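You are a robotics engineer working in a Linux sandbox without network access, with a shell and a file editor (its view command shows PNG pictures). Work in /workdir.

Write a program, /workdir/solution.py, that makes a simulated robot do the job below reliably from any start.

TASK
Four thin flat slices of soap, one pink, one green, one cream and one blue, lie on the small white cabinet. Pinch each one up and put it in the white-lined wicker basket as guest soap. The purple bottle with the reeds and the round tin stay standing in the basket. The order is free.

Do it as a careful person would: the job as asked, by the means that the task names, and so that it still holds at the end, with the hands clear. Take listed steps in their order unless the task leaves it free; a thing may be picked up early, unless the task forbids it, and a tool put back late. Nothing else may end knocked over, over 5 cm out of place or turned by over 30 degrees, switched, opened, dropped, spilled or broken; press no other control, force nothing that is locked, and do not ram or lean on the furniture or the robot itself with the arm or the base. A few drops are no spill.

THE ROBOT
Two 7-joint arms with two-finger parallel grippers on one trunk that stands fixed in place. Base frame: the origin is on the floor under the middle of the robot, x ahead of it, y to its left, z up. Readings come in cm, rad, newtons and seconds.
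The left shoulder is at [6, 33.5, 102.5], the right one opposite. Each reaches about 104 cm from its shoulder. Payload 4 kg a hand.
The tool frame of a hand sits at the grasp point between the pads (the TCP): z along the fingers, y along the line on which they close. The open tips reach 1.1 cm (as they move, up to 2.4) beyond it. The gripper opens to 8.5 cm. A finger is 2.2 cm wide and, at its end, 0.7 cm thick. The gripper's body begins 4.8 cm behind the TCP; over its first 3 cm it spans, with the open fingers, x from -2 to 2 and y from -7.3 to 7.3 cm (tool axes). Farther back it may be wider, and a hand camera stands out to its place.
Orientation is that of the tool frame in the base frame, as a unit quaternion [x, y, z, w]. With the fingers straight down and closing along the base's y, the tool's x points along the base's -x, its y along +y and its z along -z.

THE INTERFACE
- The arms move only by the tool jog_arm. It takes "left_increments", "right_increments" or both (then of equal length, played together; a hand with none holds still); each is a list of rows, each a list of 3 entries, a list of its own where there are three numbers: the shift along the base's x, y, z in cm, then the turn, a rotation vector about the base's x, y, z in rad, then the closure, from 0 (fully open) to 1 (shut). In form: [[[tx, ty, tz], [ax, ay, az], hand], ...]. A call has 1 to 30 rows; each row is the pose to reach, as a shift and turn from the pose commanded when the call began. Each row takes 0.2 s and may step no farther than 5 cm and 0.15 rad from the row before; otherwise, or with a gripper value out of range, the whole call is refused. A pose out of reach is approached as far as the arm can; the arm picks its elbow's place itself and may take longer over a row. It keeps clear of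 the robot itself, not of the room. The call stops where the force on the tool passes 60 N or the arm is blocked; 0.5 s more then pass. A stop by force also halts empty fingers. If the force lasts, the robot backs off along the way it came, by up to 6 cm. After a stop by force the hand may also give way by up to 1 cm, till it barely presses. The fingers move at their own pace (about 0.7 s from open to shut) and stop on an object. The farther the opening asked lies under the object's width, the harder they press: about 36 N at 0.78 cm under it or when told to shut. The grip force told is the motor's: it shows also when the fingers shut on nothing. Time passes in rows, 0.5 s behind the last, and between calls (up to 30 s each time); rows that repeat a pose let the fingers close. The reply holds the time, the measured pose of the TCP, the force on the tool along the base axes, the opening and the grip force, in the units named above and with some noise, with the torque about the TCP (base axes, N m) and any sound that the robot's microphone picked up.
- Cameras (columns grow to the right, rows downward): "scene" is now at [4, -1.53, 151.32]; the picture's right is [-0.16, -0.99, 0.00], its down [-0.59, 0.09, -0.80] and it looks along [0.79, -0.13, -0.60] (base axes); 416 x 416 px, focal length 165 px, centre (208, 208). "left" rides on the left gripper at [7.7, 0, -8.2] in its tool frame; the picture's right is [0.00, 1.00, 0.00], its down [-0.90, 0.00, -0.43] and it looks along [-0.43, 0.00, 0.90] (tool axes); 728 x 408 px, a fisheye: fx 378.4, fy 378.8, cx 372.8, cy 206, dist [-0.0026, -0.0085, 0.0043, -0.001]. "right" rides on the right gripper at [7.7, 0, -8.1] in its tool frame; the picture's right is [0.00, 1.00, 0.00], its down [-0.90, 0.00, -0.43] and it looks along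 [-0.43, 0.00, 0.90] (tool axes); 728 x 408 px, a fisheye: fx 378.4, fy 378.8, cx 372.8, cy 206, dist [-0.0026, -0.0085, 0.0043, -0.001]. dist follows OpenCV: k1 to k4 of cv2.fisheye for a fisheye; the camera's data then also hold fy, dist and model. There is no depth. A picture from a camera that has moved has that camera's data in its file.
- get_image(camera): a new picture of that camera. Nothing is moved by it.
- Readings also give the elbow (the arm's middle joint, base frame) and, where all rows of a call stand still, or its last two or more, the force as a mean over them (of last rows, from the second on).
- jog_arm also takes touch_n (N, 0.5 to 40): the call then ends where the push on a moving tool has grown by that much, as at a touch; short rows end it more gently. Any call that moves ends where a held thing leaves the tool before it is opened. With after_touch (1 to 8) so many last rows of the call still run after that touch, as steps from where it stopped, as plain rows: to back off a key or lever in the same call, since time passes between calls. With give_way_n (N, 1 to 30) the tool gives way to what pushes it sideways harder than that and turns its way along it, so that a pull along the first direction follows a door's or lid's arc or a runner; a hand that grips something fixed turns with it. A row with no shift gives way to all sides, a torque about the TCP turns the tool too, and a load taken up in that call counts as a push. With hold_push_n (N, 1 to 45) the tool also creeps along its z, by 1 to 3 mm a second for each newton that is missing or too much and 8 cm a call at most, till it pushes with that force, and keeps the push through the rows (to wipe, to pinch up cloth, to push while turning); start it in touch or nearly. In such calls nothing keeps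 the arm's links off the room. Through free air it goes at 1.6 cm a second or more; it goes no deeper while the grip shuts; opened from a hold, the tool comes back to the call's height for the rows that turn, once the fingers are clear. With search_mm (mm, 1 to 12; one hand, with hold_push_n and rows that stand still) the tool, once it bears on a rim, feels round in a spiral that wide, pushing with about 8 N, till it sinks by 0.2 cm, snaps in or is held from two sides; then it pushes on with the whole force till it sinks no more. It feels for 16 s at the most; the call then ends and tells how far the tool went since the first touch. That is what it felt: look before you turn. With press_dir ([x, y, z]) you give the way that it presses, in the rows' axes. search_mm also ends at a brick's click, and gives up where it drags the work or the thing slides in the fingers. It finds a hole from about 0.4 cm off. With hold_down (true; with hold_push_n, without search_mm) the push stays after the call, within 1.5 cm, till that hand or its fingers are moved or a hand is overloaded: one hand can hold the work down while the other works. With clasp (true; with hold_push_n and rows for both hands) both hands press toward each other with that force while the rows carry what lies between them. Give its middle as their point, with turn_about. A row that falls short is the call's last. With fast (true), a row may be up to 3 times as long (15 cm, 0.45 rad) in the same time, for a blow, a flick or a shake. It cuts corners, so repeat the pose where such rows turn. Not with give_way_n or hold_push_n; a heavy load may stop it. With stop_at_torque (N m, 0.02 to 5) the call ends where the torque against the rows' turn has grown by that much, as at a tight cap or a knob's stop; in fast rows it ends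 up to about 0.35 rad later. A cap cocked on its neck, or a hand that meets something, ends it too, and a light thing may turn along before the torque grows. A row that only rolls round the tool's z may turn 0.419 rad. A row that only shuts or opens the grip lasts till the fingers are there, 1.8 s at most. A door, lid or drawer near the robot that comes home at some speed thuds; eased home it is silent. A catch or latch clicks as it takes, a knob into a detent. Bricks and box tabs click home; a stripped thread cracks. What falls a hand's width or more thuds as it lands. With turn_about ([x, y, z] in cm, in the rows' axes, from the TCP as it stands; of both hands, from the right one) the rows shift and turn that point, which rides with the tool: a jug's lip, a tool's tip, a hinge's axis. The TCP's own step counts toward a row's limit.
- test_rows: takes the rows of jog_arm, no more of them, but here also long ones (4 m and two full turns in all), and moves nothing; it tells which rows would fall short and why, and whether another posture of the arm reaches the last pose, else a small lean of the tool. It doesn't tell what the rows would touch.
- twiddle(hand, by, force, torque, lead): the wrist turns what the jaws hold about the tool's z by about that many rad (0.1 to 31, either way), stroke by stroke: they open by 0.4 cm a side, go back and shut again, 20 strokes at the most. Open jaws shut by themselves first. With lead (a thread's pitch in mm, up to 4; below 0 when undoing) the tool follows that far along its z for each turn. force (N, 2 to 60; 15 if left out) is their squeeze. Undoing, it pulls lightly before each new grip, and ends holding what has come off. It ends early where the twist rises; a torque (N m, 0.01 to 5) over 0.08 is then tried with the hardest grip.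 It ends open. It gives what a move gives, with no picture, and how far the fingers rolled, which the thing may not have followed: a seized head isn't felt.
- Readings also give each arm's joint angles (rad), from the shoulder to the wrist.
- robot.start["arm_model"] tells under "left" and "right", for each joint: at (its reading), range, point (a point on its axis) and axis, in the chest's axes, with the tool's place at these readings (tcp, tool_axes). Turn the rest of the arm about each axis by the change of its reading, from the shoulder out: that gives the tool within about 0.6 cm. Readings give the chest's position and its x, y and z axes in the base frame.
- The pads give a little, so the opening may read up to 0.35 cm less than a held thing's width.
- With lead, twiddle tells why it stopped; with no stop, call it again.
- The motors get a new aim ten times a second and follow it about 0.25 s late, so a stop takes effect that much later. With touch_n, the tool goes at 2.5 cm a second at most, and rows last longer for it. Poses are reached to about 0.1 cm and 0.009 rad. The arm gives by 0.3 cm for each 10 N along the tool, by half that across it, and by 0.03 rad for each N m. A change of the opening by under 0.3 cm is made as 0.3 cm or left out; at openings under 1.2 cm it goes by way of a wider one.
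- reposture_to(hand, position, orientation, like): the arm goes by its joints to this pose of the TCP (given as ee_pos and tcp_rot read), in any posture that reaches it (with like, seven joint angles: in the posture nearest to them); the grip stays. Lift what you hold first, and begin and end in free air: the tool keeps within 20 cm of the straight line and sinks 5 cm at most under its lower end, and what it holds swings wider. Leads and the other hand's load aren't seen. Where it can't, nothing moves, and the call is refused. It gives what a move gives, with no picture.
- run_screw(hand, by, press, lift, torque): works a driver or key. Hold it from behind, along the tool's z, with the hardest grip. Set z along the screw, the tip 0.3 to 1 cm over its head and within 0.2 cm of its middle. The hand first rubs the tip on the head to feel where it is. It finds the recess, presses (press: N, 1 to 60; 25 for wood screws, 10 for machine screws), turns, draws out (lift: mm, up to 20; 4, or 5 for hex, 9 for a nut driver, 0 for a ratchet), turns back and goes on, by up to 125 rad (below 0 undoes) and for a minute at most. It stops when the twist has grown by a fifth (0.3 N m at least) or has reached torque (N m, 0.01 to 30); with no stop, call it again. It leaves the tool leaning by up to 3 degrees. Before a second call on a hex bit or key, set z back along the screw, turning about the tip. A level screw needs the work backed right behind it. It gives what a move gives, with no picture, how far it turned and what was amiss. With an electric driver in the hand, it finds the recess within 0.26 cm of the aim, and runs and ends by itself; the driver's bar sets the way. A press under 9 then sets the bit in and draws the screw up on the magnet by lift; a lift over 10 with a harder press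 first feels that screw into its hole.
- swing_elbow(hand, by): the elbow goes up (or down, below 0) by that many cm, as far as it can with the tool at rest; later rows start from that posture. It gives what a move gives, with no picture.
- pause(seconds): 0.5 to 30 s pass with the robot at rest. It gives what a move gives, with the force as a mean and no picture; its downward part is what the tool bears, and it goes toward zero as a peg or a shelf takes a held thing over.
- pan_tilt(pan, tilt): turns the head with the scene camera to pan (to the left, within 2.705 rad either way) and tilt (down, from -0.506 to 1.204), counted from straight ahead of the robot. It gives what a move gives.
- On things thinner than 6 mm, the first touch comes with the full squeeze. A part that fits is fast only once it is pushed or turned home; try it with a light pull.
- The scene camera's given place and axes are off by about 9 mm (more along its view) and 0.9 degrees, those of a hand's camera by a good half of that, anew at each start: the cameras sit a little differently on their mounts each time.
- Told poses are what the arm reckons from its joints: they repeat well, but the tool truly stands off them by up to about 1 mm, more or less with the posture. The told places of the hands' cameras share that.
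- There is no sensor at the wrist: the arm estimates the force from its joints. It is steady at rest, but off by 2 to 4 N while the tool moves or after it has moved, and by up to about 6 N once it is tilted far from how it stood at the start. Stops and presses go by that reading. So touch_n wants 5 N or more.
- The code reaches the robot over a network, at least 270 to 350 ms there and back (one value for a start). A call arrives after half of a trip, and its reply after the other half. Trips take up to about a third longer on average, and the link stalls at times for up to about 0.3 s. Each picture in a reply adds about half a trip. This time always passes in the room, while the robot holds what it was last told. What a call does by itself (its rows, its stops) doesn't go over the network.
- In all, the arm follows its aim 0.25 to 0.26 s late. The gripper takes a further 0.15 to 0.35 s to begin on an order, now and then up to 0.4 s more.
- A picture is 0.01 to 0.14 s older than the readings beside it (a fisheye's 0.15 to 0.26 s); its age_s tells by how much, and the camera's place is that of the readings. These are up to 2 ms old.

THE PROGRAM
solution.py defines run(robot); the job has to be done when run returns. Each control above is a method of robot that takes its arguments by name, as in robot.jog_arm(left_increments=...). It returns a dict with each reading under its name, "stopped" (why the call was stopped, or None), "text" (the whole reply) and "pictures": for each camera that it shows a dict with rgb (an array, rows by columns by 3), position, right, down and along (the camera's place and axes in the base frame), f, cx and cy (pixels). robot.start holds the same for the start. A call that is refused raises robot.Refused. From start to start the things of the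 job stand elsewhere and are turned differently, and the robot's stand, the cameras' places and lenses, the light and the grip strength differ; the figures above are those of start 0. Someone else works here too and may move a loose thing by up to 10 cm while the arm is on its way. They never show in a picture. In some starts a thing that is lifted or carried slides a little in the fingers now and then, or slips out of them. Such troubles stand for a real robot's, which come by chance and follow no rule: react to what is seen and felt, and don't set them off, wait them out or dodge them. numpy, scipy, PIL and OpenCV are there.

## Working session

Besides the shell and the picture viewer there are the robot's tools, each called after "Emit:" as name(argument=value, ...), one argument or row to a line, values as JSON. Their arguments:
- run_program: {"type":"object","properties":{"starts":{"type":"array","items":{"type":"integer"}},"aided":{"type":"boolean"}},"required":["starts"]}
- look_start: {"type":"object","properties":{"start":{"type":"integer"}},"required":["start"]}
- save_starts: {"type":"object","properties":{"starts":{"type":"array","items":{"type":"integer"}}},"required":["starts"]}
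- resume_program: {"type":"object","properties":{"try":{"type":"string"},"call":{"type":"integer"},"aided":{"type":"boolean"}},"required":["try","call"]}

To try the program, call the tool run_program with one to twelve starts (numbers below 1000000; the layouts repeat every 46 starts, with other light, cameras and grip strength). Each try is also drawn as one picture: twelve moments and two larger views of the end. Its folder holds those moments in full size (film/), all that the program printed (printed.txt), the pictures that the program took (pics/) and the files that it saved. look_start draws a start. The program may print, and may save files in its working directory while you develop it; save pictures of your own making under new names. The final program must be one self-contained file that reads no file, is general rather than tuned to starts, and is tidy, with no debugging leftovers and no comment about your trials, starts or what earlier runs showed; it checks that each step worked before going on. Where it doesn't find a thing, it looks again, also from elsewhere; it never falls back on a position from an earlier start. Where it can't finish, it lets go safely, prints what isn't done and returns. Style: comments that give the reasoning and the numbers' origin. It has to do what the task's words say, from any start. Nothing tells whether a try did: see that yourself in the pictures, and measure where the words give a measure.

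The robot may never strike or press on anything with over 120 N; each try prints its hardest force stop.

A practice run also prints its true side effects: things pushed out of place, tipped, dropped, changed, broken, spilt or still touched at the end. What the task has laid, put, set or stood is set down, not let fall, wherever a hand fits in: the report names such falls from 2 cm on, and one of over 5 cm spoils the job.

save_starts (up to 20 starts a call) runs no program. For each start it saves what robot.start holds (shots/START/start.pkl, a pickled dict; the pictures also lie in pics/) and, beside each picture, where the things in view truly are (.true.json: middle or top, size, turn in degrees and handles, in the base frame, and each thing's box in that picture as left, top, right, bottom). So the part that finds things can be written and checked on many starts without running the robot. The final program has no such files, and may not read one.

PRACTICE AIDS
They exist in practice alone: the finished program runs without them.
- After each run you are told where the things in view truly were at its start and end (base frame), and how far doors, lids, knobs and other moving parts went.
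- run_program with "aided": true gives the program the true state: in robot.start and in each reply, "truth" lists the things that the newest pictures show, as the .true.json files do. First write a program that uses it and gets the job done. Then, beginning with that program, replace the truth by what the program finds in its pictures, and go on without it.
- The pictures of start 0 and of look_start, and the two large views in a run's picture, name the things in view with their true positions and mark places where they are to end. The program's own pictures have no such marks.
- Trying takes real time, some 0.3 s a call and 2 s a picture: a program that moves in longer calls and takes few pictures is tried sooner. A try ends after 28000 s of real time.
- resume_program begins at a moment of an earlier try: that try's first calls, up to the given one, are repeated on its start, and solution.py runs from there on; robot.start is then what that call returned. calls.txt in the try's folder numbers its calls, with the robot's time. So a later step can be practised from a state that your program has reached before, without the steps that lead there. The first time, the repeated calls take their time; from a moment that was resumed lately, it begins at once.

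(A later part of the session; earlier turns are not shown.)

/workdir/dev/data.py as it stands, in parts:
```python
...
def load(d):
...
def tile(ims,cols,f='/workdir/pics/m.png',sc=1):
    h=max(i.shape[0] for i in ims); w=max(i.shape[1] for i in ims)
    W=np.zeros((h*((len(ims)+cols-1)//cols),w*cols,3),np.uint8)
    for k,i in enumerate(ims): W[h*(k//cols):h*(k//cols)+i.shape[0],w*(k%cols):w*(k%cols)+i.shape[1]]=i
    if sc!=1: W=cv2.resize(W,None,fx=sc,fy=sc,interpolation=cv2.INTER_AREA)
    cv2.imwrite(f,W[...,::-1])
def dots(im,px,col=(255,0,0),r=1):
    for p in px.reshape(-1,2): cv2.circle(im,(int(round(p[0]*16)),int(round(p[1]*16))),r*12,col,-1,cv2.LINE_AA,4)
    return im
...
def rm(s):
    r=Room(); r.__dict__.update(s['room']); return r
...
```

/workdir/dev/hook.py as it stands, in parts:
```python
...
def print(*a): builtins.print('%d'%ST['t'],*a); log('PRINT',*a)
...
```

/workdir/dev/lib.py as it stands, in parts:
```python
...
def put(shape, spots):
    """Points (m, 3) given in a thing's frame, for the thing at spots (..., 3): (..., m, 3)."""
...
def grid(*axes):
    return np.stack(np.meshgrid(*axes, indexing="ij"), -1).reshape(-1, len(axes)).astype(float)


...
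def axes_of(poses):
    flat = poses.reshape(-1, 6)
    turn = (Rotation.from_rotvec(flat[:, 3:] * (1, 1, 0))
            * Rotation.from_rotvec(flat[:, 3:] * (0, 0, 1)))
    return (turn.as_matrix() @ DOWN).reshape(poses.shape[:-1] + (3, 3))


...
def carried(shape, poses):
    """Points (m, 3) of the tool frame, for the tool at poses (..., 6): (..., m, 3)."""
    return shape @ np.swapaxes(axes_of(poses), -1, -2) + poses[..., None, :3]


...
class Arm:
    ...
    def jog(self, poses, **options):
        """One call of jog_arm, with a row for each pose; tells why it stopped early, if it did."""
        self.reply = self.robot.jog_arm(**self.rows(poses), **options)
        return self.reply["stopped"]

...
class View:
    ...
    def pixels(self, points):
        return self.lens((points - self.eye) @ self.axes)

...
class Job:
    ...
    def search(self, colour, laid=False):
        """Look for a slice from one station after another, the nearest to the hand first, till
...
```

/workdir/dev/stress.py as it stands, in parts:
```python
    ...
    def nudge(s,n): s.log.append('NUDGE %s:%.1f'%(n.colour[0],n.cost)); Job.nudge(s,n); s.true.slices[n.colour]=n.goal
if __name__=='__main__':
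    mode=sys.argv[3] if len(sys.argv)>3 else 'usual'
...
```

Emit:
run_program(
  starts=[9210,9214,9225,9229,13803,13807,13812,13816,13819,13822,13827,13832],
)

```text
start 9210: the program ran to its end; ended at 400 s after 193 calls; force stops 0; side effects: none; picture: runs/022_start9210/film.png
truly, at the start (base frame, cm): soap end middle [72.8, -11.1, 78.7], turned -87.0 degrees; wicker basket top [60.5, 9.5, 78.7], turned 0.0 degrees; soap end middle [59.1, -13.1, 78.7], turned 164.0 degrees; soap end middle [66.9, -4.3, 78.7], turned -14.0 degrees; soap end middle [58.0, 21.7, 78.7], turned 90.0 degrees; diffuser flower middle [64.1, 4.4, 88.9], turned -20.0 degrees; diffuser reed middle [63.7, 5.8, 89.8], turned -110.0 degrees; diffuser reed middle [64.1, 6.3, 90.0], turned -155.0 degrees; diffuser reed middle [63.7, 5.1, 89.6], turned -65.0 degrees; diffuser reed middle [64.8, 6.3, 90.2], turned 160.0 degrees; diffuser reed middle [64.9, 4.7, 90.8], turned 25.0 degrees; diffuser reed middle [65.3, 5.8, 90.4], turned 115.0 degrees; diffuser reed middle [65.3, 5.2, 90.6], turned 70.0 degrees; patterned tin middle [59.5, 11.0, 82.9], turned -12.0 degrees; wicker basket middle [60.5, 9.5, 82.6], turned 3.0 degrees; reed diffuser bottle middle [64.5, 5.5, 84.1], turned -20.0 degrees
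truly, at the end (base frame, cm): soap end middle [58.0, 16.3, 79.2], turned 175.0 degrees; wicker basket top [60.5, 9.5, 78.7], turned 0.0 degrees; soap end middle [64.9, 14.7, 79.2], turned -100.0 degrees; soap end middle [64.2, 15.8, 80.2], turned 172.0 degrees; basin tap lever middle [65.0, -49.8, 92.1], turned to -0.0 degrees (shut 0.0, open 25.0); sweatshirt middle [56.9, 66.8, 98.8], its own corners (two of the hem, then the upper outer ends) [[45.8, 79.8, 58.0], [68.8, 53.5, 69.1], [70.8, 75.3, 127.8], [59.2, 85.3, 126.9]], the middle of its top edge [63.8, 78.8, 127.8], 25% lying open; toothbrush middle [70.7, -36.9, 89.9], turned -23.0 degrees; hair band middle [45.8, 59.5, 85.0], its own corners [[42.5, 59.3, 75.0], [46.7, 59.0, 74.6], [48.7, 60.8, 78.0], [44.2, 60.6, 77.5]], 11% lying open; tap head middle [69.3, -49.8, 90.9], turned to -0.0 degrees (shut -40.0, open 40.0); toothbrush middle [72.5, -36.9, 89.8], turned 29.0 degrees; toothbrush middle [71.5, -33.1, 90.0], turned -59.0 degrees; tongue cleaner middle [72.7, -32.0, 91.3], turned 1.0 degrees; soap pump middle [69.4, -58.6, 93.5], slid to -0.0 (shut 0.0, open 1.1); toothbrush holder middle [70.2, -34.5, 84.9], turned 0.0 degrees; empty toothpaste tube middle [72.2, -42.5, 87.5], turned -90.0 degrees; soap dispenser middle [69.8, -58.6, 85.7], turned -90.0 degrees
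truly, parts that move: basin tap lever turns from 0 (shut) to 25 (open) degrees: -0 at the start, -0 to -0 on the way, -0 at the end; tap head turns from -40 (shut) to 40 (open) degrees: -0 at the start, -0 to -0 on the way, -0 at the end; soap pump slides from 0 (shut) to 11 (open) mm: -0 at the start, -0 to -0 on the way, -0 at the end; pop-up plug slides from 0 (shut) to 11 (open) mm: -0 at the start, -0 to -0 on the way, -0 at the end
399 All four are in the basket.

start 9214: the program ran to its end; ended at 407 s after 184 calls; force stops 0; side effects: none; picture: runs/022_start9214/film.png
truly, at the start (base frame, cm): soap end middle [86.8, -23.2, 78.7], turned -176.0 degrees; soap end middle [70.9, -18.6, 78.7], turned 62.0 degrees; soap end middle [77.7, -15.6, 78.7], turned -114.0 degrees; soap end middle [79.2, 11.7, 78.7], turned 90.0 degrees
truly, at the end (base frame, cm): soap end middle [83.7, 7.1, 79.9], turned -87.0 degrees; soap end middle [83.9, 5.1, 79.2], turned 3.0 degrees; soap end middle [87.0, 4.7, 80.2], turned -93.0 degrees; hair band middle [60.8, 49.5, 85.0], its own corners [[57.5, 49.3, 75.0], [61.7, 49.0, 74.6], [63.7, 50.8, 78.0], [59.2, 50.6, 77.5]], 11% lying open; sweatshirt middle [71.9, 56.8, 98.8], its own corners (two of the hem, then the upper outer ends) [[60.8, 69.8, 58.0], [83.8, 43.5, 69.1], [85.8, 65.3, 127.8], [74.2, 75.3, 126.9]], the middle of its top edge [78.8, 68.8, 127.8], 25% lying open; basin tap lever middle [80.0, -59.8, 92.1], turned to -0.0 degrees (shut 0.0, open 25.0); toothbrush middle [85.7, -46.9, 89.9], turned -23.0 degrees
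truly, parts that move: basin tap lever turns from 0 (shut) to 25 (open) degrees: -0 at the start, -0 to -0 on the way, -0 at the end
407 All four are in the basket.

start 9225: the program ran to its end; ended at 472 s after 220 calls; force stops 0; side effects: none; picture: runs/022_start9225/film.png
truly, at the start (base frame, cm): soap end middle [69.1, 53.8, 78.7], turned -28.0 degrees; wicker basket top [57.6, 64.0, 78.7], turned 45.0 degrees; soap end middle [76.4, 54.1, 78.7], turned -26.0 degrees; soap end middle [61.9, 44.6, 78.7], turned 111.0 degrees; soap end middle [47.2, 70.8, 78.7], turned 135.0 degrees; diffuser flower middle [63.8, 62.9, 88.9], turned 25.0 degrees; diffuser reed middle [62.5, 63.6, 89.8], turned -65.0 degrees; diffuser reed middle [62.5, 64.2, 90.0], turned -110.0 degrees; diffuser reed middle [63.0, 63.2, 89.6], turned -20.0 degrees; diffuser reed middle [64.2, 63.7, 90.8], turned 70.0 degrees; diffuser reed middle [62.9, 64.7, 90.2], turned -155.0 degrees; diffuser reed middle [64.1, 64.3, 90.6], turned 115.0 degrees; diffuser reed middle [63.7, 64.8, 90.4], turned 160.0 degrees
truly, at the end (base frame, cm): wicker basket top [57.6, 64.0, 78.7], turned 45.0 degrees; sweatshirt middle [10.7, 98.1, 98.8], its own corners (two of the hem, then the upper outer ends) [[-6.3, 99.4, 58.0], [28.5, 97.0, 69.1], [14.5, 113.9, 127.8], [-0.7, 112.8, 126.9]], the middle of its top edge [7.1, 111.4, 127.8], 25% lying open; hair band middle [8.0, 85.1, 85.0], its own corners [[5.8, 82.6, 75.0], [9.0, 85.3, 74.6], [9.2, 88.0, 78.0], [6.1, 84.7, 77.5]], 11% lying open; spotted scarf middle [13.4, 90.4, 72.3], its own corners [[10.1, 85.8, 49.8], [15.8, 92.3, 49.3], [17.1, 94.6, 53.1], [10.2, 89.2, 52.9]], 3% lying open; patterned tin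 middle [55.9, 64.3, 82.9], turned 33.0 degrees; diffuser flower middle [63.8, 62.9, 88.9], turned 25.0 degrees; diffuser reed middle [62.5, 64.2, 90.0], turned -110.0 degrees; diffuser reed middle [62.5, 63.6, 89.8], turned -65.0 degrees; wicker basket middle [57.6, 64.0, 82.6], turned 48.0 degrees; knitted scarf middle [19.6, 96.6, 71.5], its own corners [[18.0, 94.3, 47.3], [21.8, 98.0, 47.3], [22.1, 99.1, 51.5], [17.4, 96.2, 51.6]], 4% lying open
150 Trouble: the cream slice is nowhere to be seen.
471 All four are in the basket.

start 9229: the program ran to its end; ended at 566 s after 256 calls; force stops 0; side effects: none; picture: runs/022_start9229/film.png
truly, at the start (base frame, cm): soap end middle [80.7, -8.9, 78.7], turned 9.0 degrees; soap end middle [79.5, -15.4, 78.7], turned 106.0 degrees; soap end middle [91.1, -12.4, 78.7], turned -170.0 degrees; soap end middle [84.2, 16.7, 78.7], turned 90.0 degrees
truly, at the end (base frame, cm): soap end middle [89.1, 9.1, 80.2], turned 96.0 degrees; soap end middle [91.3, 10.7, 79.2], turned 108.0 degrees; soap end middle [88.3, 11.0, 79.2], turned -74.0 degrees; soap end middle [92.0, 9.6, 80.2], turned 97.0 degrees; hair band middle [65.8, 54.5, 85.0], its own corners [[62.5, 54.3, 75.0], [66.7, 54.0, 74.6], [68.7, 55.8, 78.0], [64.2, 55.6, 77.5]], 11% lying open; sweatshirt middle [76.9, 61.8, 98.8], its own corners (two of the hem, then the upper outer ends) [[65.8, 74.8, 58.0], [88.8, 48.5, 69.1], [90.8, 70.3, 127.8], [79.2, 80.3, 126.9]], the middle of its top edge [83.8, 73.8, 127.8], 25% lying open; basin tap lever middle [85.0, -54.8, 92.1], turned to -0.0 degrees (shut 0.0, open 25.0)
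truly, parts that move: basin tap lever turns from 0 (shut) to 25 (open) degrees: -0 at the start, -0 to -0 on the way, -0 at the end; pop-up plug slides from 0 (shut) to 11 (open) mm: -0 at the start, -0 to -0 on the way, -0 at the end
375 Trouble: the fingers did not close squarely on the pink slice.
565 All four are in the basket.

start 13803: the program ran to its end; ended at 426 s after 203 calls; force stops 0; side effects: none; picture: runs/022_start13803/film.png
truly, at the start (base frame, cm): soap end middle [87.1, -15.5, 78.7], turned -73.0 degrees; soap end middle [76.8, -18.1, 78.7], turned 36.0 degrees; soap end middle [77.1, -12.7, 78.7], turned 175.0 degrees; soap end middle [82.7, 16.7, 78.7], turned 90.0 degrees
truly, at the end (base frame, cm): soap end middle [89.2, 11.1, 80.2], turned -77.0 degrees; soap end middle [90.8, 6.9, 79.8], turned 91.0 degrees; soap end middle [90.1, 10.0, 79.2], turned 93.0 degrees; soap end middle [86.6, 11.3, 79.2], turned 100.0 degrees; hair band middle [65.8, 54.5, 85.0], its own corners [[62.5, 54.3, 75.0], [66.7, 54.0, 74.6], [68.7, 55.8, 78.0], [64.2, 55.6, 77.5]], 11% lying open; sweatshirt middle [76.9, 61.8, 98.8], its own corners (two of the hem, then the upper outer ends) [[65.8, 74.8, 58.0], [88.8, 48.5, 69.1], [90.8, 70.3, 127.8], [79.2, 80.3, 126.9]], the middle of its top edge [83.8, 73.8, 127.8], 25% lying open; basin tap lever middle [85.0, -54.8, 92.1], turned to -0.0 degrees (shut 0.0, open 25.0)
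truly, parts that move: basin tap lever turns from 0 (shut) to 25 (open) degrees: -0 at the start, -0 to -0 on the way, -0 at the end; pop-up plug slides from 0 (shut) to 11 (open) mm: -0 at the start, -0 to -0 on the way, -0 at the end
425 All four are in the basket.

start 13807: the program ran to its end; ended at 450 s after 211 calls; force stops 0; side effects: none; picture: runs/022_start13807/film.png
truly, at the start (base frame, cm): soap end middle [85.2, -13.2, 78.7], turned -17.0 degrees; soap end middle [74.9, -18.0, 78.7], turned 90.0 degrees; soap end middle [75.7, -12.3, 78.7], turned -153.0 degrees; soap end middle [78.4, 16.7, 78.7], turned 90.0 degrees
truly, at the end (base frame, cm): soap end middle [79.9, 10.8, 79.2], turned -84.0 degrees; soap end middle [84.4, 10.1, 80.2], turned 168.0 degrees; soap end middle [83.1, 9.3, 79.2], turned -97.0 degrees; hair band middle [60.8, 54.5, 85.0], its own corners [[57.5, 54.3, 75.0], [61.7, 54.0, 74.6], [63.7, 55.8, 78.0], [59.2, 55.6, 77.5]], 11% lying open; sweatshirt middle [71.9, 61.8, 98.8], its own corners (two of the hem, then the upper outer ends) [[60.8, 74.8, 58.0], [83.8, 48.5, 69.1], [85.8, 70.3, 127.8], [74.2, 80.3, 126.9]], the middle of its top edge [78.8, 73.8, 127.8], 25% lying open; basin tap lever middle [80.0, -54.8, 92.1], turned to -0.0 degrees (shut 0.0, open 25.0); toothbrush middle [85.7, -41.9, 89.9], turned -23.0 degrees; tap head middle [84.3, -54.8, 90.9], turned to -0.0 degrees (shut -40.0, open 40.0); toothbrush middle [86.5, -38.1, 90.0], turned -59.0 degrees
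truly, parts that move: basin tap lever turns from 0 (shut) to 25 (open) degrees: -0 at the start, -0 to -0 on the way, -0 at the end; tap head turns from -40 (shut) to 40 (open) degrees: -0 at the start, -0 to -0 on the way, -0 at the end
450 All four are in the basket.

start 13812: the program ran to its end; ended at 370 s after 174 calls; force stops 0; side effects: none; picture: runs/022_start13812/film.png
truly, at the start (base frame, cm): soap end middle [70.2, -11.6, 78.7], turned 160.0 degrees; soap end middle [79.7, -17.8, 78.7], turned 70.0 degrees; soap end middle [86.5, -15.1, 78.7], turned -13.0 degrees; soap end middle [79.5, 16.7, 78.7], turned 90.0 degrees
truly, at the end (base frame, cm): soap end middle [87.4, 9.4, 79.2], turned 79.0 degrees; soap end middle [84.5, 10.6, 79.8], turned -174.0 degrees; soap end middle [80.3, 9.9, 79.2], turned 106.0 degrees; soap end middle [88.1, 8.9, 80.2], turned 81.0 degrees; hair band middle [60.8, 54.5, 85.0], its own corners [[57.5, 54.3, 75.0], [61.7, 54.0, 74.6], [63.7, 55.8, 78.0], [59.2, 55.6, 77.5]], 11% lying open; sweatshirt middle [71.9, 61.8, 98.8], its own corners (two of the hem, then the upper outer ends) [[60.8, 74.8, 58.0], [83.8, 48.5, 69.1], [85.8, 70.3, 127.8], [74.2, 80.3, 126.9]], the middle of its top edge [78.8, 73.8, 127.8], 25% lying open; basin tap lever middle [80.0, -54.8, 92.1], turned to -0.0 degrees (shut 0.0, open 25.0); toothbrush middle [85.7, -41.9, 89.9], turned -23.0 degrees; tap head middle [84.3, -54.8, 90.9], turned to -0.0 degrees (shut -40.0, open 40.0); toothbrush middle [86.5, -38.1, 90.0], turned -59.0 degrees; toothbrush middle [87.5, -41.9, 89.8], turned 29.0 degrees
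truly, parts that move: basin tap lever turns from 0 (shut) to 25 (open) degrees: -0 at the start, -0 to -0 on the way, -0 at the end; tap head turns from -40 (shut) to 40 (open) degrees: -0 at the start, -0 to -0 on the way, -0 at the end
369 All four are in the basket.

start 13816: the program ran to its end; ended at 562 s after 255 calls; force stops 0; side effects: none; picture: runs/022_start13816/film.png
truly, at the start (base frame, cm): soap end middle [87.1, -5.6, 78.7], turned -179.0 degrees; soap end middle [76.5, -8.0, 78.7], turned -34.0 degrees; soap end middle [87.2, -12.4, 78.7], turned -125.0 degrees; soap end middle [78.3, 21.7, 78.7], turned 90.0 degrees
truly, at the end (base frame, cm): soap end middle [82.6, 16.4, 80.2], turned -108.0 degrees; soap end middle [85.5, 15.1, 80.2], turned -102.0 degrees; soap end middle [81.9, 15.2, 79.2], turned -7.0 degrees; hair band middle [65.8, 59.5, 85.0], its own corners [[62.5, 59.3, 75.0], [66.7, 59.0, 74.6], [68.7, 60.8, 78.0], [64.2, 60.6, 77.5]], 11% lying open; sweatshirt middle [76.9, 66.8, 98.8], its own corners (two of the hem, then the upper outer ends) [[65.8, 79.8, 58.0], [88.8, 53.5, 69.1], [90.8, 75.3, 127.8], [79.2, 85.3, 126.9]], the middle of its top edge [83.8, 78.8, 127.8], 25% lying open; basin tap lever middle [85.0, -49.8, 92.1], turned to -0.0 degrees (shut 0.0, open 25.0)
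truly, parts that move: basin tap lever turns from 0 (shut) to 25 (open) degrees: -0 at the start, -0 to -0 on the way, -0 at the end
372 Trouble: the pink slice does not show where it was.
407 Trouble: the pink slice does not show where it was.
471 Trouble: the pink slice met something on its way down.
561 All four are in the basket.

start 13819: the program ran to its end; ended at 504 s after 238 calls; force stops 0; side effects: none; picture: runs/022_start13819/film.png
truly, at the start (base frame, cm): soap end middle [77.8, -10.6, 78.7], turned 144.0 degrees; soap end middle [70.3, -12.4, 78.7], turned -108.0 degrees; soap end middle [84.4, -11.2, 78.7], turned 143.0 degrees; soap end middle [78.4, 16.7, 78.7], turned 90.0 degrees
truly, at the end (base frame, cm): soap end middle [86.2, 10.8, 80.2], turned 148.0 degrees; soap end middle [82.3, 11.7, 79.2], turned -176.0 degrees; soap end middle [82.7, 10.7, 80.7], turned -85.0 degrees; hair band middle [60.8, 54.5, 85.0], its own corners [[57.5, 54.3, 75.0], [61.7, 54.0, 74.6], [63.7, 55.8, 78.0], [59.2, 55.6, 77.5]], 11% lying open; sweatshirt middle [71.9, 61.8, 98.8], its own corners (two of the hem, then the upper outer ends) [[60.8, 74.8, 58.0], [83.8, 48.5, 69.1], [85.8, 70.3, 127.8], [74.2, 80.3, 126.9]], the middle of its top edge [78.8, 73.8, 127.8], 25% lying open; basin tap lever middle [80.0, -54.8, 92.1], turned to -0.0 degrees (shut 0.0, open 25.0); toothbrush middle [85.7, -41.9, 89.9], turned -23.0 degrees; tap head middle [84.3, -54.8, 90.9], turned to -0.0 degrees (shut -40.0, open 40.0); toothbrush middle [86.5, -38.1, 90.0], turned -59.0 degrees; toothbrush middle [87.5, -41.9, 89.8], turned 29.0 degrees
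truly, parts that move: basin tap lever turns from 0 (shut) to 25 (open) degrees: -0 at the start, -0 to -0 on the way, -0 at the end; tap head turns from -40 (shut) to 40 (open) degrees: -0 at the start, -0 to -0 on the way, -0 at the end; pop-up plug slides from 0 (shut) to 11 (open) mm: -0 at the start, -0 to -0 on the way, -0 at the end
503 All four are in the basket.

start 13822: the program ran to its end; ended at 510 s after 228 calls; force stops 0; side effects: none; picture: runs/022_start13822/film.png
truly, at the start (base frame, cm): soap end middle [85.1, -17.9, 78.7], turned -70.0 degrees; soap end middle [75.0, -17.5, 78.7], turned -85.0 degrees; soap end middle [91.1, -12.5, 78.7], turned 174.0 degrees; soap end middle [83.8, 16.7, 78.7], turned 90.0 degrees
truly, at the end (base frame, cm): soap end middle [91.1, 10.2, 81.2], turned -93.0 degrees; soap end middle [91.2, 11.0, 79.2], turned -58.0 degrees; soap end middle [87.5, 11.0, 79.2], turned 93.0 degrees; soap end middle [90.3, 10.1, 80.2], turned 90.0 degrees; hair band middle [65.8, 54.5, 85.0], its own corners [[62.5, 54.3, 75.0], [66.7, 54.0, 74.6], [68.7, 55.8, 78.0], [64.2, 55.6, 77.5]], 11% lying open; sweatshirt middle [76.9, 61.8, 98.8], its own corners (two of the hem, then the upper outer ends) [[65.8, 74.8, 58.0], [88.8, 48.5, 69.1], [90.8, 70.3, 127.8], [79.2, 80.3, 126.9]], the middle of its top edge [83.8, 73.8, 127.8], 25% lying open; basin tap lever middle [85.0, -54.8, 92.1], turned to -0.0 degrees (shut 0.0, open 25.0)
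truly, parts that move: basin tap lever turns from 0 (shut) to 25 (open) degrees: -0 at the start, -0 to -0 on the way, -0 at the end; pop-up plug slides from 0 (shut) to 11 (open) mm: -0 at the start, -0 to -0 on the way, -0 at the end
509 All four are in the basket.

start 13827: the program ran to its end; ended at 499 s after 237 calls; force stops 0; side effects: none; picture: runs/022_start13827/film.png
truly, at the start (base frame, cm): soap end middle [84.9, -18.3, 78.7], turned 63.0 degrees; soap end middle [88.5, -12.6, 78.7], turned -162.0 degrees; soap end middle [76.8, -16.8, 78.7], turned -10.0 degrees; soap end middle [82.7, 16.7, 78.7], turned 90.0 degrees
truly, at the end (base frame, cm): soap end middle [89.4, 11.0, 80.2], turned -13.0 degrees; soap end middle [85.6, 10.7, 79.2], turned 105.0 degrees; soap end middle [90.0, 10.3, 79.2], turned -80.0 degrees; soap end middle [90.2, 9.8, 81.2], turned 93.0 degrees; hair band middle [65.8, 54.5, 85.0], its own corners [[62.5, 54.3, 75.0], [66.7, 54.0, 74.6], [68.7, 55.8, 78.0], [64.2, 55.6, 77.5]], 11% lying open; sweatshirt middle [76.9, 61.8, 98.8], its own corners (two of the hem, then the upper outer ends) [[65.8, 74.8, 58.0], [88.8, 48.5, 69.1], [90.8, 70.3, 127.8], [79.2, 80.3, 126.9]], the middle of its top edge [83.8, 73.8, 127.8], 25% lying open; basin tap lever middle [85.0, -54.8, 92.1], turned to -0.0 degrees (shut 0.0, open 25.0)
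truly, parts that move: basin tap lever turns from 0 (shut) to 25 (open) degrees: -0 at the start, -0 to -0 on the way, -0 at the end; pop-up plug slides from 0 (shut) to 11 (open) mm: -0 at the start, -0 to -0 on the way, -0 at the end
498 All four are in the basket.

start 13832: the program ran to its end; ended at 387 s after 182 calls; force stops 0; side effects: none; picture: runs/022_start13832/film.png
truly, at the start (base frame, cm): soap end middle [71.0, -7.0, 78.7], turned 31.0 degrees; soap end middle [77.6, -11.3, 78.7], turned -142.0 degrees; soap end middle [86.0, -7.2, 78.7], turned 0.0 degrees; soap end middle [79.2, 21.7, 78.7], turned 90.0 degrees
truly, at the end (base frame, cm): soap end middle [86.4, 15.1, 79.2], turned 74.0 degrees; soap end middle [85.6, 16.1, 80.2], turned 177.0 degrees; soap end middle [80.6, 15.7, 79.7], turned 78.0 degrees; soap end middle [83.2, 16.5, 79.2], turned 78.0 degrees; hair band middle [60.8, 59.5, 85.0], its own corners [[57.5, 59.3, 75.0], [61.7, 59.0, 74.6], [63.7, 60.8, 78.0], [59.2, 60.6, 77.5]], 11% lying open; sweatshirt middle [71.9, 66.8, 98.8], its own corners (two of the hem, then the upper outer ends) [[60.8, 79.8, 58.0], [83.8, 53.5, 69.1], [85.8, 75.3, 127.8], [74.2, 85.3, 126.9]], the middle of its top edge [78.8, 78.8, 127.8], 25% lying open; basin tap lever middle [80.0, -49.8, 92.1], turned to -0.0 degrees (shut 0.0, open 25.0); toothbrush middle [85.7, -36.9, 89.9], turned -23.0 degrees; tap head middle [84.3, -49.8, 90.9], turned to -0.0 degrees (shut -40.0, open 40.0); toothbrush middle [86.5, -33.1, 90.0], turned -59.0 degrees; toothbrush middle [87.5, -36.9, 89.8], turned 29.0 degrees; pop-up plug middle [68.9, -49.5, 71.7], slid to -0.0 (shut 0.0, open 1.1)
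truly, parts that move: basin tap lever turns from 0 (shut) to 25 (open) degrees: -0 at the start, -0 to -0 on the way, -0 at the end; pop-up plug slides from 0 (shut) to 11 (open) mm: -0 at the start, -0 to -0 on the way, -0 at the end; tap head turns from -40 (shut) to 40 (open) degrees: -0 at the start, -0 to -0 on the way, -0 at the end
387 All four are in the basket.
```

```bash
cd /workdir/dev && grep -E "cream|PRINT" ../runs/022_start9225/log.txt | grep -v " in cream\|EDGE" | sed -E 's/(pink|green|blue) [0-9.]+ (\[[^]]*\])? *\|//g' | tr -s ' '| cut -c1-150; echo; grep -B7 -A8 "Trouble" ../runs/022_start9229/log.txt | tr -s ' '| cut -c1-150; echo;  sed -n '/hover pink/,$p' ../runs/022_start13816/log.txt | grep -v "EDGE\|laying" | tr -s ' '| cut -c1-150; grep -h mounts ../runs/022_start{9229,13816}/log.txt
```

```text
 68.6 #6 top cream 0.55 [61.84 44.61 1.94] | 
 68.6 search cream
 76.9 #7 top cream 0.25 | 
 83.7 #8 top cream 0.24 | 
 88.7 #9 top cream 0.24 | 
 95.5 #10 top cream 0.24 | 
 104.2 #11 top cream 0.23 | 
 114.6 #12 top cream 0.24 | 
 121.4 #13 top cream 0.24 | 
 128.8 #14 top cream 0.24 | 
 139.9 #15 top cream 0.24 | 
 150.6 #16 top cream 0.32 | 
 150.6 PRINT Trouble: the cream slice is nowhere to be seen.
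 150.6 search cream
 156.3 #17 top cream 0.70 [62.12 44.5 1.92] | 
 156.3 hover cream left q 0 cost 0.00 [62.12 44.5 1.92 78.2 ] [ -0. -0. 110.]
 169.7 #18 near cream 0.65 [61.92 44.48 1.98] |
 186.4 over cream
 216.1 search cream
 463.1 #33 top cream 0.23 | 
 471.4 PRINT All four are in the basket.

 340.2 laying [ 4.85 24.32]
 340.2 hover pink right q 3 cost 1.89 [80.6 -9.03 0.16 78.2 ] [ 34. -5. -98.]
 355.8 #18 near pink 0.31 |
 355.8 take cost 1.87 [ 35. -5. -96.]
 366.3 feel -0.09 [0.5, 1.0, 2.2] gap 5.2 NO TOUCH
 370.4 grip 3.2 -> 4.52 39.9
 372.8 grip 5.2 -> 5.24 0.0
 375.4 PRINT Trouble: the fingers did not close squarely on the pink slice.
 375.4 search pink
 382.9 grip 8.5 -> 8.52 0.1
 382.9 #19 in pink 0.01 |
 382.9 #19 EDGE pink 0.00 |
 382.9 #19 top pink 0.71 [80.77 -9. 0.16] |
 382.9 #19 EDGE pink 0.37 [80.82 -8.98 3.08] |
 382.9 laying [ 4.85 24.32]
 382.9 hover pink right q 1 cost 2.21 [80.77 -9. 0.16 78.2 ] [ 33. -6. -276.]

 359.5 hover pink left q 2 cost 2.94 [87.17 -5.42 0.02 78.2 ] [ 17. -55. 194.]
 372.5 #26 near pink 0.11 |
 372.5 PRINT Trouble: the pink slice does not show where it was.
 372.5 search pink
 388.1 #27 in pink 0.33 |
 388.1 #27 top pink 0.81 [87.23 -5.51 0.02] |
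 388.1 hover pink left q 2 cost 2.75 [87.23 -5.51 0.02 78.2 ] [ 17. -55. 194.]
 407.0 #28 near pink 0.15 |
 407.0 PRINT Trouble: the pink slice does not show where it was.
 407.0 search pink
 414.2 grip 8.5 -> 8.51 0.1
 414.2 #29 in pink 0.13 |
 414.2 #29 top pink 0.76 [87.12 -5.45 0.03] |
 414.2 hover pink left q 2 cost 2.77 [87.12 -5.45 0.03 78.2 ] [ 17. -55. 194.]
 423.2 #30 near pink 0.10 |
 423.2 take cost 2.77 [ 17. -55. 194.]
 431.6 feel -0.04 [-0.6, 1.5, 5.2] gap 3.83 NO TOUCH
 435.6 grip 1.8 -> 2.65 24.2
 439.3 over pink
 449.5 tin_in_place False 0.48
 454.9 tin_in_place True 0.70
 460.2 lay left inside cost 3.12 [1.92 6.11] [82.35 15.85 -1.67 79.7 ] [ 4. -15. 265.]
 467.0 feel 1.76 [1.0, 0.8, 1.8] gap 2.59 stopped in row 26 (left hand): the force on the tool changed
 468.5 grip 1.8 -> 2.59 23.7
 471.9 PRINT Trouble: the pink slice met something on its way down.
 471.9 over pink
 477.7 tin_in_place True 0.50
 477.7 lay left inside cost 3.06 [1.82 6.04] [82.25 15.78 -1.77 79.7 ] [ 6. -16. 260.]
 487.5 feel 1.42 [1.3, 0.9, 1.4] gap 2.59 stopped in row 8 (left hand): the force on the tool changed 
 488.9 grip 1.8 -> 2.59 24.4
 492.4 grip 3.2 -> 3.2 0.1
 496.6 search pink
 507.4 grip 8.5 -> 8.51 0.0
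 507.4 #34 in pink 0.55 [82.85 17.24 2.8 ] |
 514.5 #35 in pink 0.49 [82.64 16.44 1.24] |
 520.7 #36 in pink 0.49 [82.64 16.44 1.24] |
 520.7 final
 554.2 #40 top pink 0.00 | green 0.14 | cream 0.29 | blue 0.14 |
 561.9 PRINT All four are in the basket.
  77.2    basket [86.64  4.48  0.05]  mounts [ 0.51 -0.6  -0.06  0.    0.   -0.  ] [-0.07 -0.25  0.04  0.    0.    0.01]
  64.3    basket [80.73  9.65  0.05]  mounts [ 0.06 -0.7   0.98  0.    0.    0.  ] [-0.02  0.07  0.22 -0.01  0.    0.01]
```

```bash
cd /workdir/dev && cat > t21.py <<'E'
from data import *
ims=[]
def add(d,i,spot):
    S=load(d); v=S[i]['v']; im=v.picture['rgb'].copy()
    dots(im,v.pixels(put(grid((-2,2),(-1.3,1.3),(78.2,79.2)),np.array(spot))),(255,0,0),2)
    cv2.putText(im,f"{d[9:]} {i} {S[i]['tag']}",(5,20),0,.7,(255,0,0),2); ims.append(im)
if __name__=='__main__':
    add('022_start9225',15,[61.9,44.6,1.94]); add('022_start9225',16,[61.9,44.6,1.94]); add('022_start9229',18,[80.7,-8.9,.16]); add('022_start13816',26,[87.1,-5.6,.02])
    add('022_start13816',31,[0,0,.02]); add('022_start13816',34,[0,0,.02])
    tile(ims,2,sc=.9)
E
python3 t21.py
```

```text
(no output)
```

View /workdir/pics/m.png

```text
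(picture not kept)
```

```bash
cd /workdir/dev && awk '$4>455 && $4<497' ../runs/022_start13816/jog.txt | tr -s ' ' | sed -E 's/\[[^]]*\] model [^ ]+ [^ ]+//' | cut -c1-330; cat > t27.py <<'E'
from data import *
S=load('022_start13816')
for i in(26,28,30): print(i,S[i]['pic']['rgb'].mean((0,1)),S[i]['pose'])
for i in(31,33): print(i,S[i]['pic']['rgb'].mean((0,1)),S[i]['pose'])
r=rm(S[33]); print(r.slices,r.basket,r.tin,r.bottle)
for d in('021','022'):
    S=load(d+'_start9229'); print([S[i]['pic']['rgb'].mean().round() for i in(0,1,6,18)])
    S=load(d+'_start9225'); print([S[i]['pic']['rgb'].mean().round() for i in(0,1,6)])
E
python3 t27.py; grep -E " in (blue|green|cream)|lay left" ../runs/022_start13816/log.txt | tr -s ' '
```

```text
left 16 t 460.2 to [80.4 15.84 93.57 0.08 -0.27 4.63] miss 0.14 0.005  gap 2.59 [-0.2, 0.3, 0.3] 
left 26 t 467.0 to [81.75 16.23 84.52 0.08 -0.27 4.63] miss 0.78 0.008  gap 2.59 [1.0, 0.8, 1.8] {'touch_n': 8} stopped in row 26 (left hand): the force on the tool changed by as much as was asked; the commanded pose now lies on the row's line, as far along as the tool got
left 3 t 468.5 to [81.66 16.08 85.28 0.08 -0.27 4.63] miss 0.10 0.006  gap 2.59 [0.6, 0.9, 2.2] 
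left 11 t 471.9 to [80.4 15.84 93.57 0.08 -0.27 4.63] miss 0.10 0.005  gap 2.59 [1.2, 1.4, -1.0] 
left 4 t 477.7 to [80.28 15.57 93.53 0.1 -0.28 4.54] miss 0.03 0.006  gap 2.59 [0.5, 0.6, 0.1] 
left 27 t 485.1 to [81.67 16.08 84.51 0.1 -0.28 4.54] miss 0.42 0.008  gap 2.59 [-0.4, 1.1, 6.1] {'touch_n': 8} 
left 30 t 487.5 to [81.67 16.08 81.71 0.1 -0.28 4.54] miss 3.22 0.013  gap 2.59 [1.3, 0.9, 1.4] {'touch_n': 6} stopped in row 8 (left hand): the force on the tool changed by as much as was asked; the commanded pose now lies on the row's line, as far along as the tool got
left 3 t 488.9 to [81.7 15.99 84.93 0.1 -0.29 4.54] miss 0.08 0.009  gap 2.59 [1.3, 0.4, 2.7] 
left 3 t 490.8 to [81.69 16.07 84.99 0.1 -0.28 4.54] miss 0.08 0.000  gap 2.59 [1.1, 0.3, 1.4] 
left 3 t 492.4 to [81.67 16.07 84.91 0.1 -0.28 4.54] miss 0.01 0.008  gap 3.2 [0.9, 0.6, 0.6] 
left 11 t 496.6 to [80.28 15.57 93.53 0.1 -0.28 4.54] miss 0.08 0.005  gap 3.2 [1.0, 0.3, 0.6] 
26 [205.62 207.87 209.69] [82.26 -6.95 83.66  0.3  -0.95  3.39]
28 [205.34 207.8  209.8 ] [82.38 -6.89 83.75  0.29 -0.96  3.38]
30 [212.28 213.3  214.98] [82.28 -6.87 83.63  0.29 -0.96  3.38]
31 [188.44 188.71 186.18] [80.34 15.77 93.65  0.08 -0.27  4.63]
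33 [181.6  181.74 179.16] [80.27 15.57 93.51  0.1  -0.27  4.53]
{'blue': array([85.29, 15.27,  1.49, 78.7 ]), 'cream': array([82.35, 15.33, -0.07, 78.7 ]), 'green': array([85.31, 15.33,  1.42, 79.7 ])} [80.73  9.65  0.05] [79.78 11.18 -0.2 ] [84.76  5.68  0.  ]
[np.float64(187.0), np.float64(166.0), np.float64(175.0), np.float64(175.0)]
[np.float64(195.0), np.float64(143.0), np.float64(161.0)]
[np.float64(183.0), np.float64(160.0), np.float64(185.0), np.float64(183.0)]
[np.float64(194.0), np.float64(142.0), np.float64(148.0)]
 72.7 #7 in cream 0.09 |
 84.5 #8 in cream 0.09 |
 97.5 #9 in cream 0.09 |
 104.7 #10 in cream 0.09 |
 111.2 #11 in cream 0.10 |
 121.9 #12 in cream 0.19 |
 129.3 #13 in cream 0.18 |
 136.3 #14 in cream 0.18 |
 142.2 #15 in cream 0.18 |
 156.1 #16 in cream 0.18 |
 198.0 lay left inside cost 0.30 [4.7 5.25] [85.17 15.13 -1.66 78.7 ] [ -5. -25. 264.]
 228.2 #19 in blue 0.79 [85.29 15.27 1.49] |
 270.2 lay left inside cost 2.20 [2.08 5.79] [82.52 15.54 0.07 78.7 ] [ 1. -14. 274.]
 300.4 #22 in cream 0.79 [82.35 15.33 -0.07] |
 333.8 lay left inside cost 1.94 [4.88 5.54] [85.33 15.42 1.37 79.7 ] [ -9. -26. 78.]
 359.5 #25 in green 0.79 [85.31 15.33 1.42] |
 460.2 lay left inside cost 3.12 [1.92 6.11] [82.35 15.85 -1.67 79.7 ] [ 4. -15. 265.]
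 477.7 lay left inside cost 3.06 [1.82 6.04] [82.25 15.78 -1.77 79.7 ] [ 6. -16. 260.]
```

```bash
cd /workdir/dev && awk '$4>423 && $4<440' ../runs/022_start13816/jog.txt | tr -s ' ' | sed -E 's/\[[^]]*\] model [^ ]+ [^ ]+//' | cut -c1-130; grep -h "#6 top" ../runs/022_*/log.txt | sed -E 's/\[[^]]*\]//g' | tr -s ' '; cat > t28.py <<'E'
from data import *
import re
S=load('022_start13816')
L=[l for l in open('/workdir/runs/022_start13816/jog.txt') if ' t 435.6 ' in l][0]
p=np.array(re.search(r'to \[([^\]]*)\]',L).group(1).split(),float)
pts=(put(grid((-2,2),(-1.3,1.3),(78.2,79.2)),(87.1,-5.55,.03))-p[:3])@axes_of(p); print(pts)
ims=[]
for i in(31,33):
    v=S[i]['v']; im=v.picture['rgb'].copy(); dots(im,v.pixels(carried(pts,S[i]['pose'])),r=2); ims.append(cv2.resize(im[100:,220:520],None,fx=2,fy=2))
print(carried(pts,np.array([81.7,15.99,84.93,.1,-.29,4.54])))
for i in(2,3): ims.append(S[i]['pic']['rgb'][:,60:660])
tile(ims,2)
E
python3 t28.py
```

```text
left 14 t 423.2 to [82.29 -6.89 83.67 0.3 -0.96 3.39] miss 0.05 0.009  gap 3.83 [0.4, 1.2, 0.7] 
left 12 t 427.7 to [85.5 -5.88 81.51 0.3 -0.96 3.39] miss 0.12 0.006  gap 3.83 [1.3, 0.8, 1.5] {'touch_n': 8} 
left 15 t 431.6 to [85.5 -5.88 80.01 0.3 -0.96 3.39] miss 0.50 0.004  gap 3.83 [-0.6, 1.5, 5.2] {'touch_n': 6} 
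left 3 t 433.5 to [85.58 -6.06 80.69 0.3 -0.95 3.39] miss 0.22 0.003  gap 3.83 [0.3, 0.4, 3.6] 
left 3 t 435.6 to [85.57 -6.01 80.48 0.3 -0.95 3.39] miss 0.11 0.003  gap 2.65 [1.0, 0.2, 3.8] 
left 9 t 439.3 to [82.29 -6.89 83.67 0.3 -0.96 3.39] miss 0.26 0.002  gap 2.65 [2.2, 0.4, 0.7] 
 68.5 #6 top pink 0.79 | green 0.71 | cream 0.69 | blue 0.78 |
 82.2 #6 top pink 0.79 | green 0.81 | cream 0.64 | blue 0.80 |
 67.5 #6 top pink 0.65 | green 0.77 | cream 0.65 | blue 0.80 |
 64.3 #6 top pink 0.68 | green 0.80 | cream 0.50 | blue 0.81 |
 72.6 #6 top pink 0.74 | green 0.77 | cream 0.67 | blue 0.80 |
 81.1 #6 top pink 0.76 | green 0.79 | cream 0.63 | blue 0.78 |
 64.7 #6 top pink 0.70 | green 0.80 | cream 0.57 | blue 0.80 |
 65.1 #6 top pink 0.77 | green 0.80 | cream 0.70 | blue 0.80 |
 47.3 #6 top pink 0.68 | green 0.68 | cream 0.65 | blue 0.80 |
 67.7 #6 top pink 0.78 | green 0.80 | cream 0.72 | blue 0.80 |
 68.6 #6 top pink 0.76 | green 0.73 | cream 0.55 | blue 0.80 |
 77.2 #6 top pink 0.69 | green 0.79 | cream 0.58 | blue 0.78 |
[[-2.24  0.86  0.67]
 [-1.4   0.81  0.12]
 [-2.   -1.66  1.26]
 [-1.16 -1.71  0.72]
 [-0.09  1.83  3.9 ]
 [ 0.75  1.78  3.35]
 [ 0.15 -0.69  4.49]
 [ 0.99 -0.74  3.95]]
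[[82.37 13.71 84.19]
 [82.29 14.48 84.82]
 [80.19 14.47 83.  ]
 [80.11 15.24 83.62]
 [84.53 15.95 81.68]
 [84.45 16.73 82.31]
 [82.35 16.71 80.49]
 [82.27 17.48 81.11]]
```

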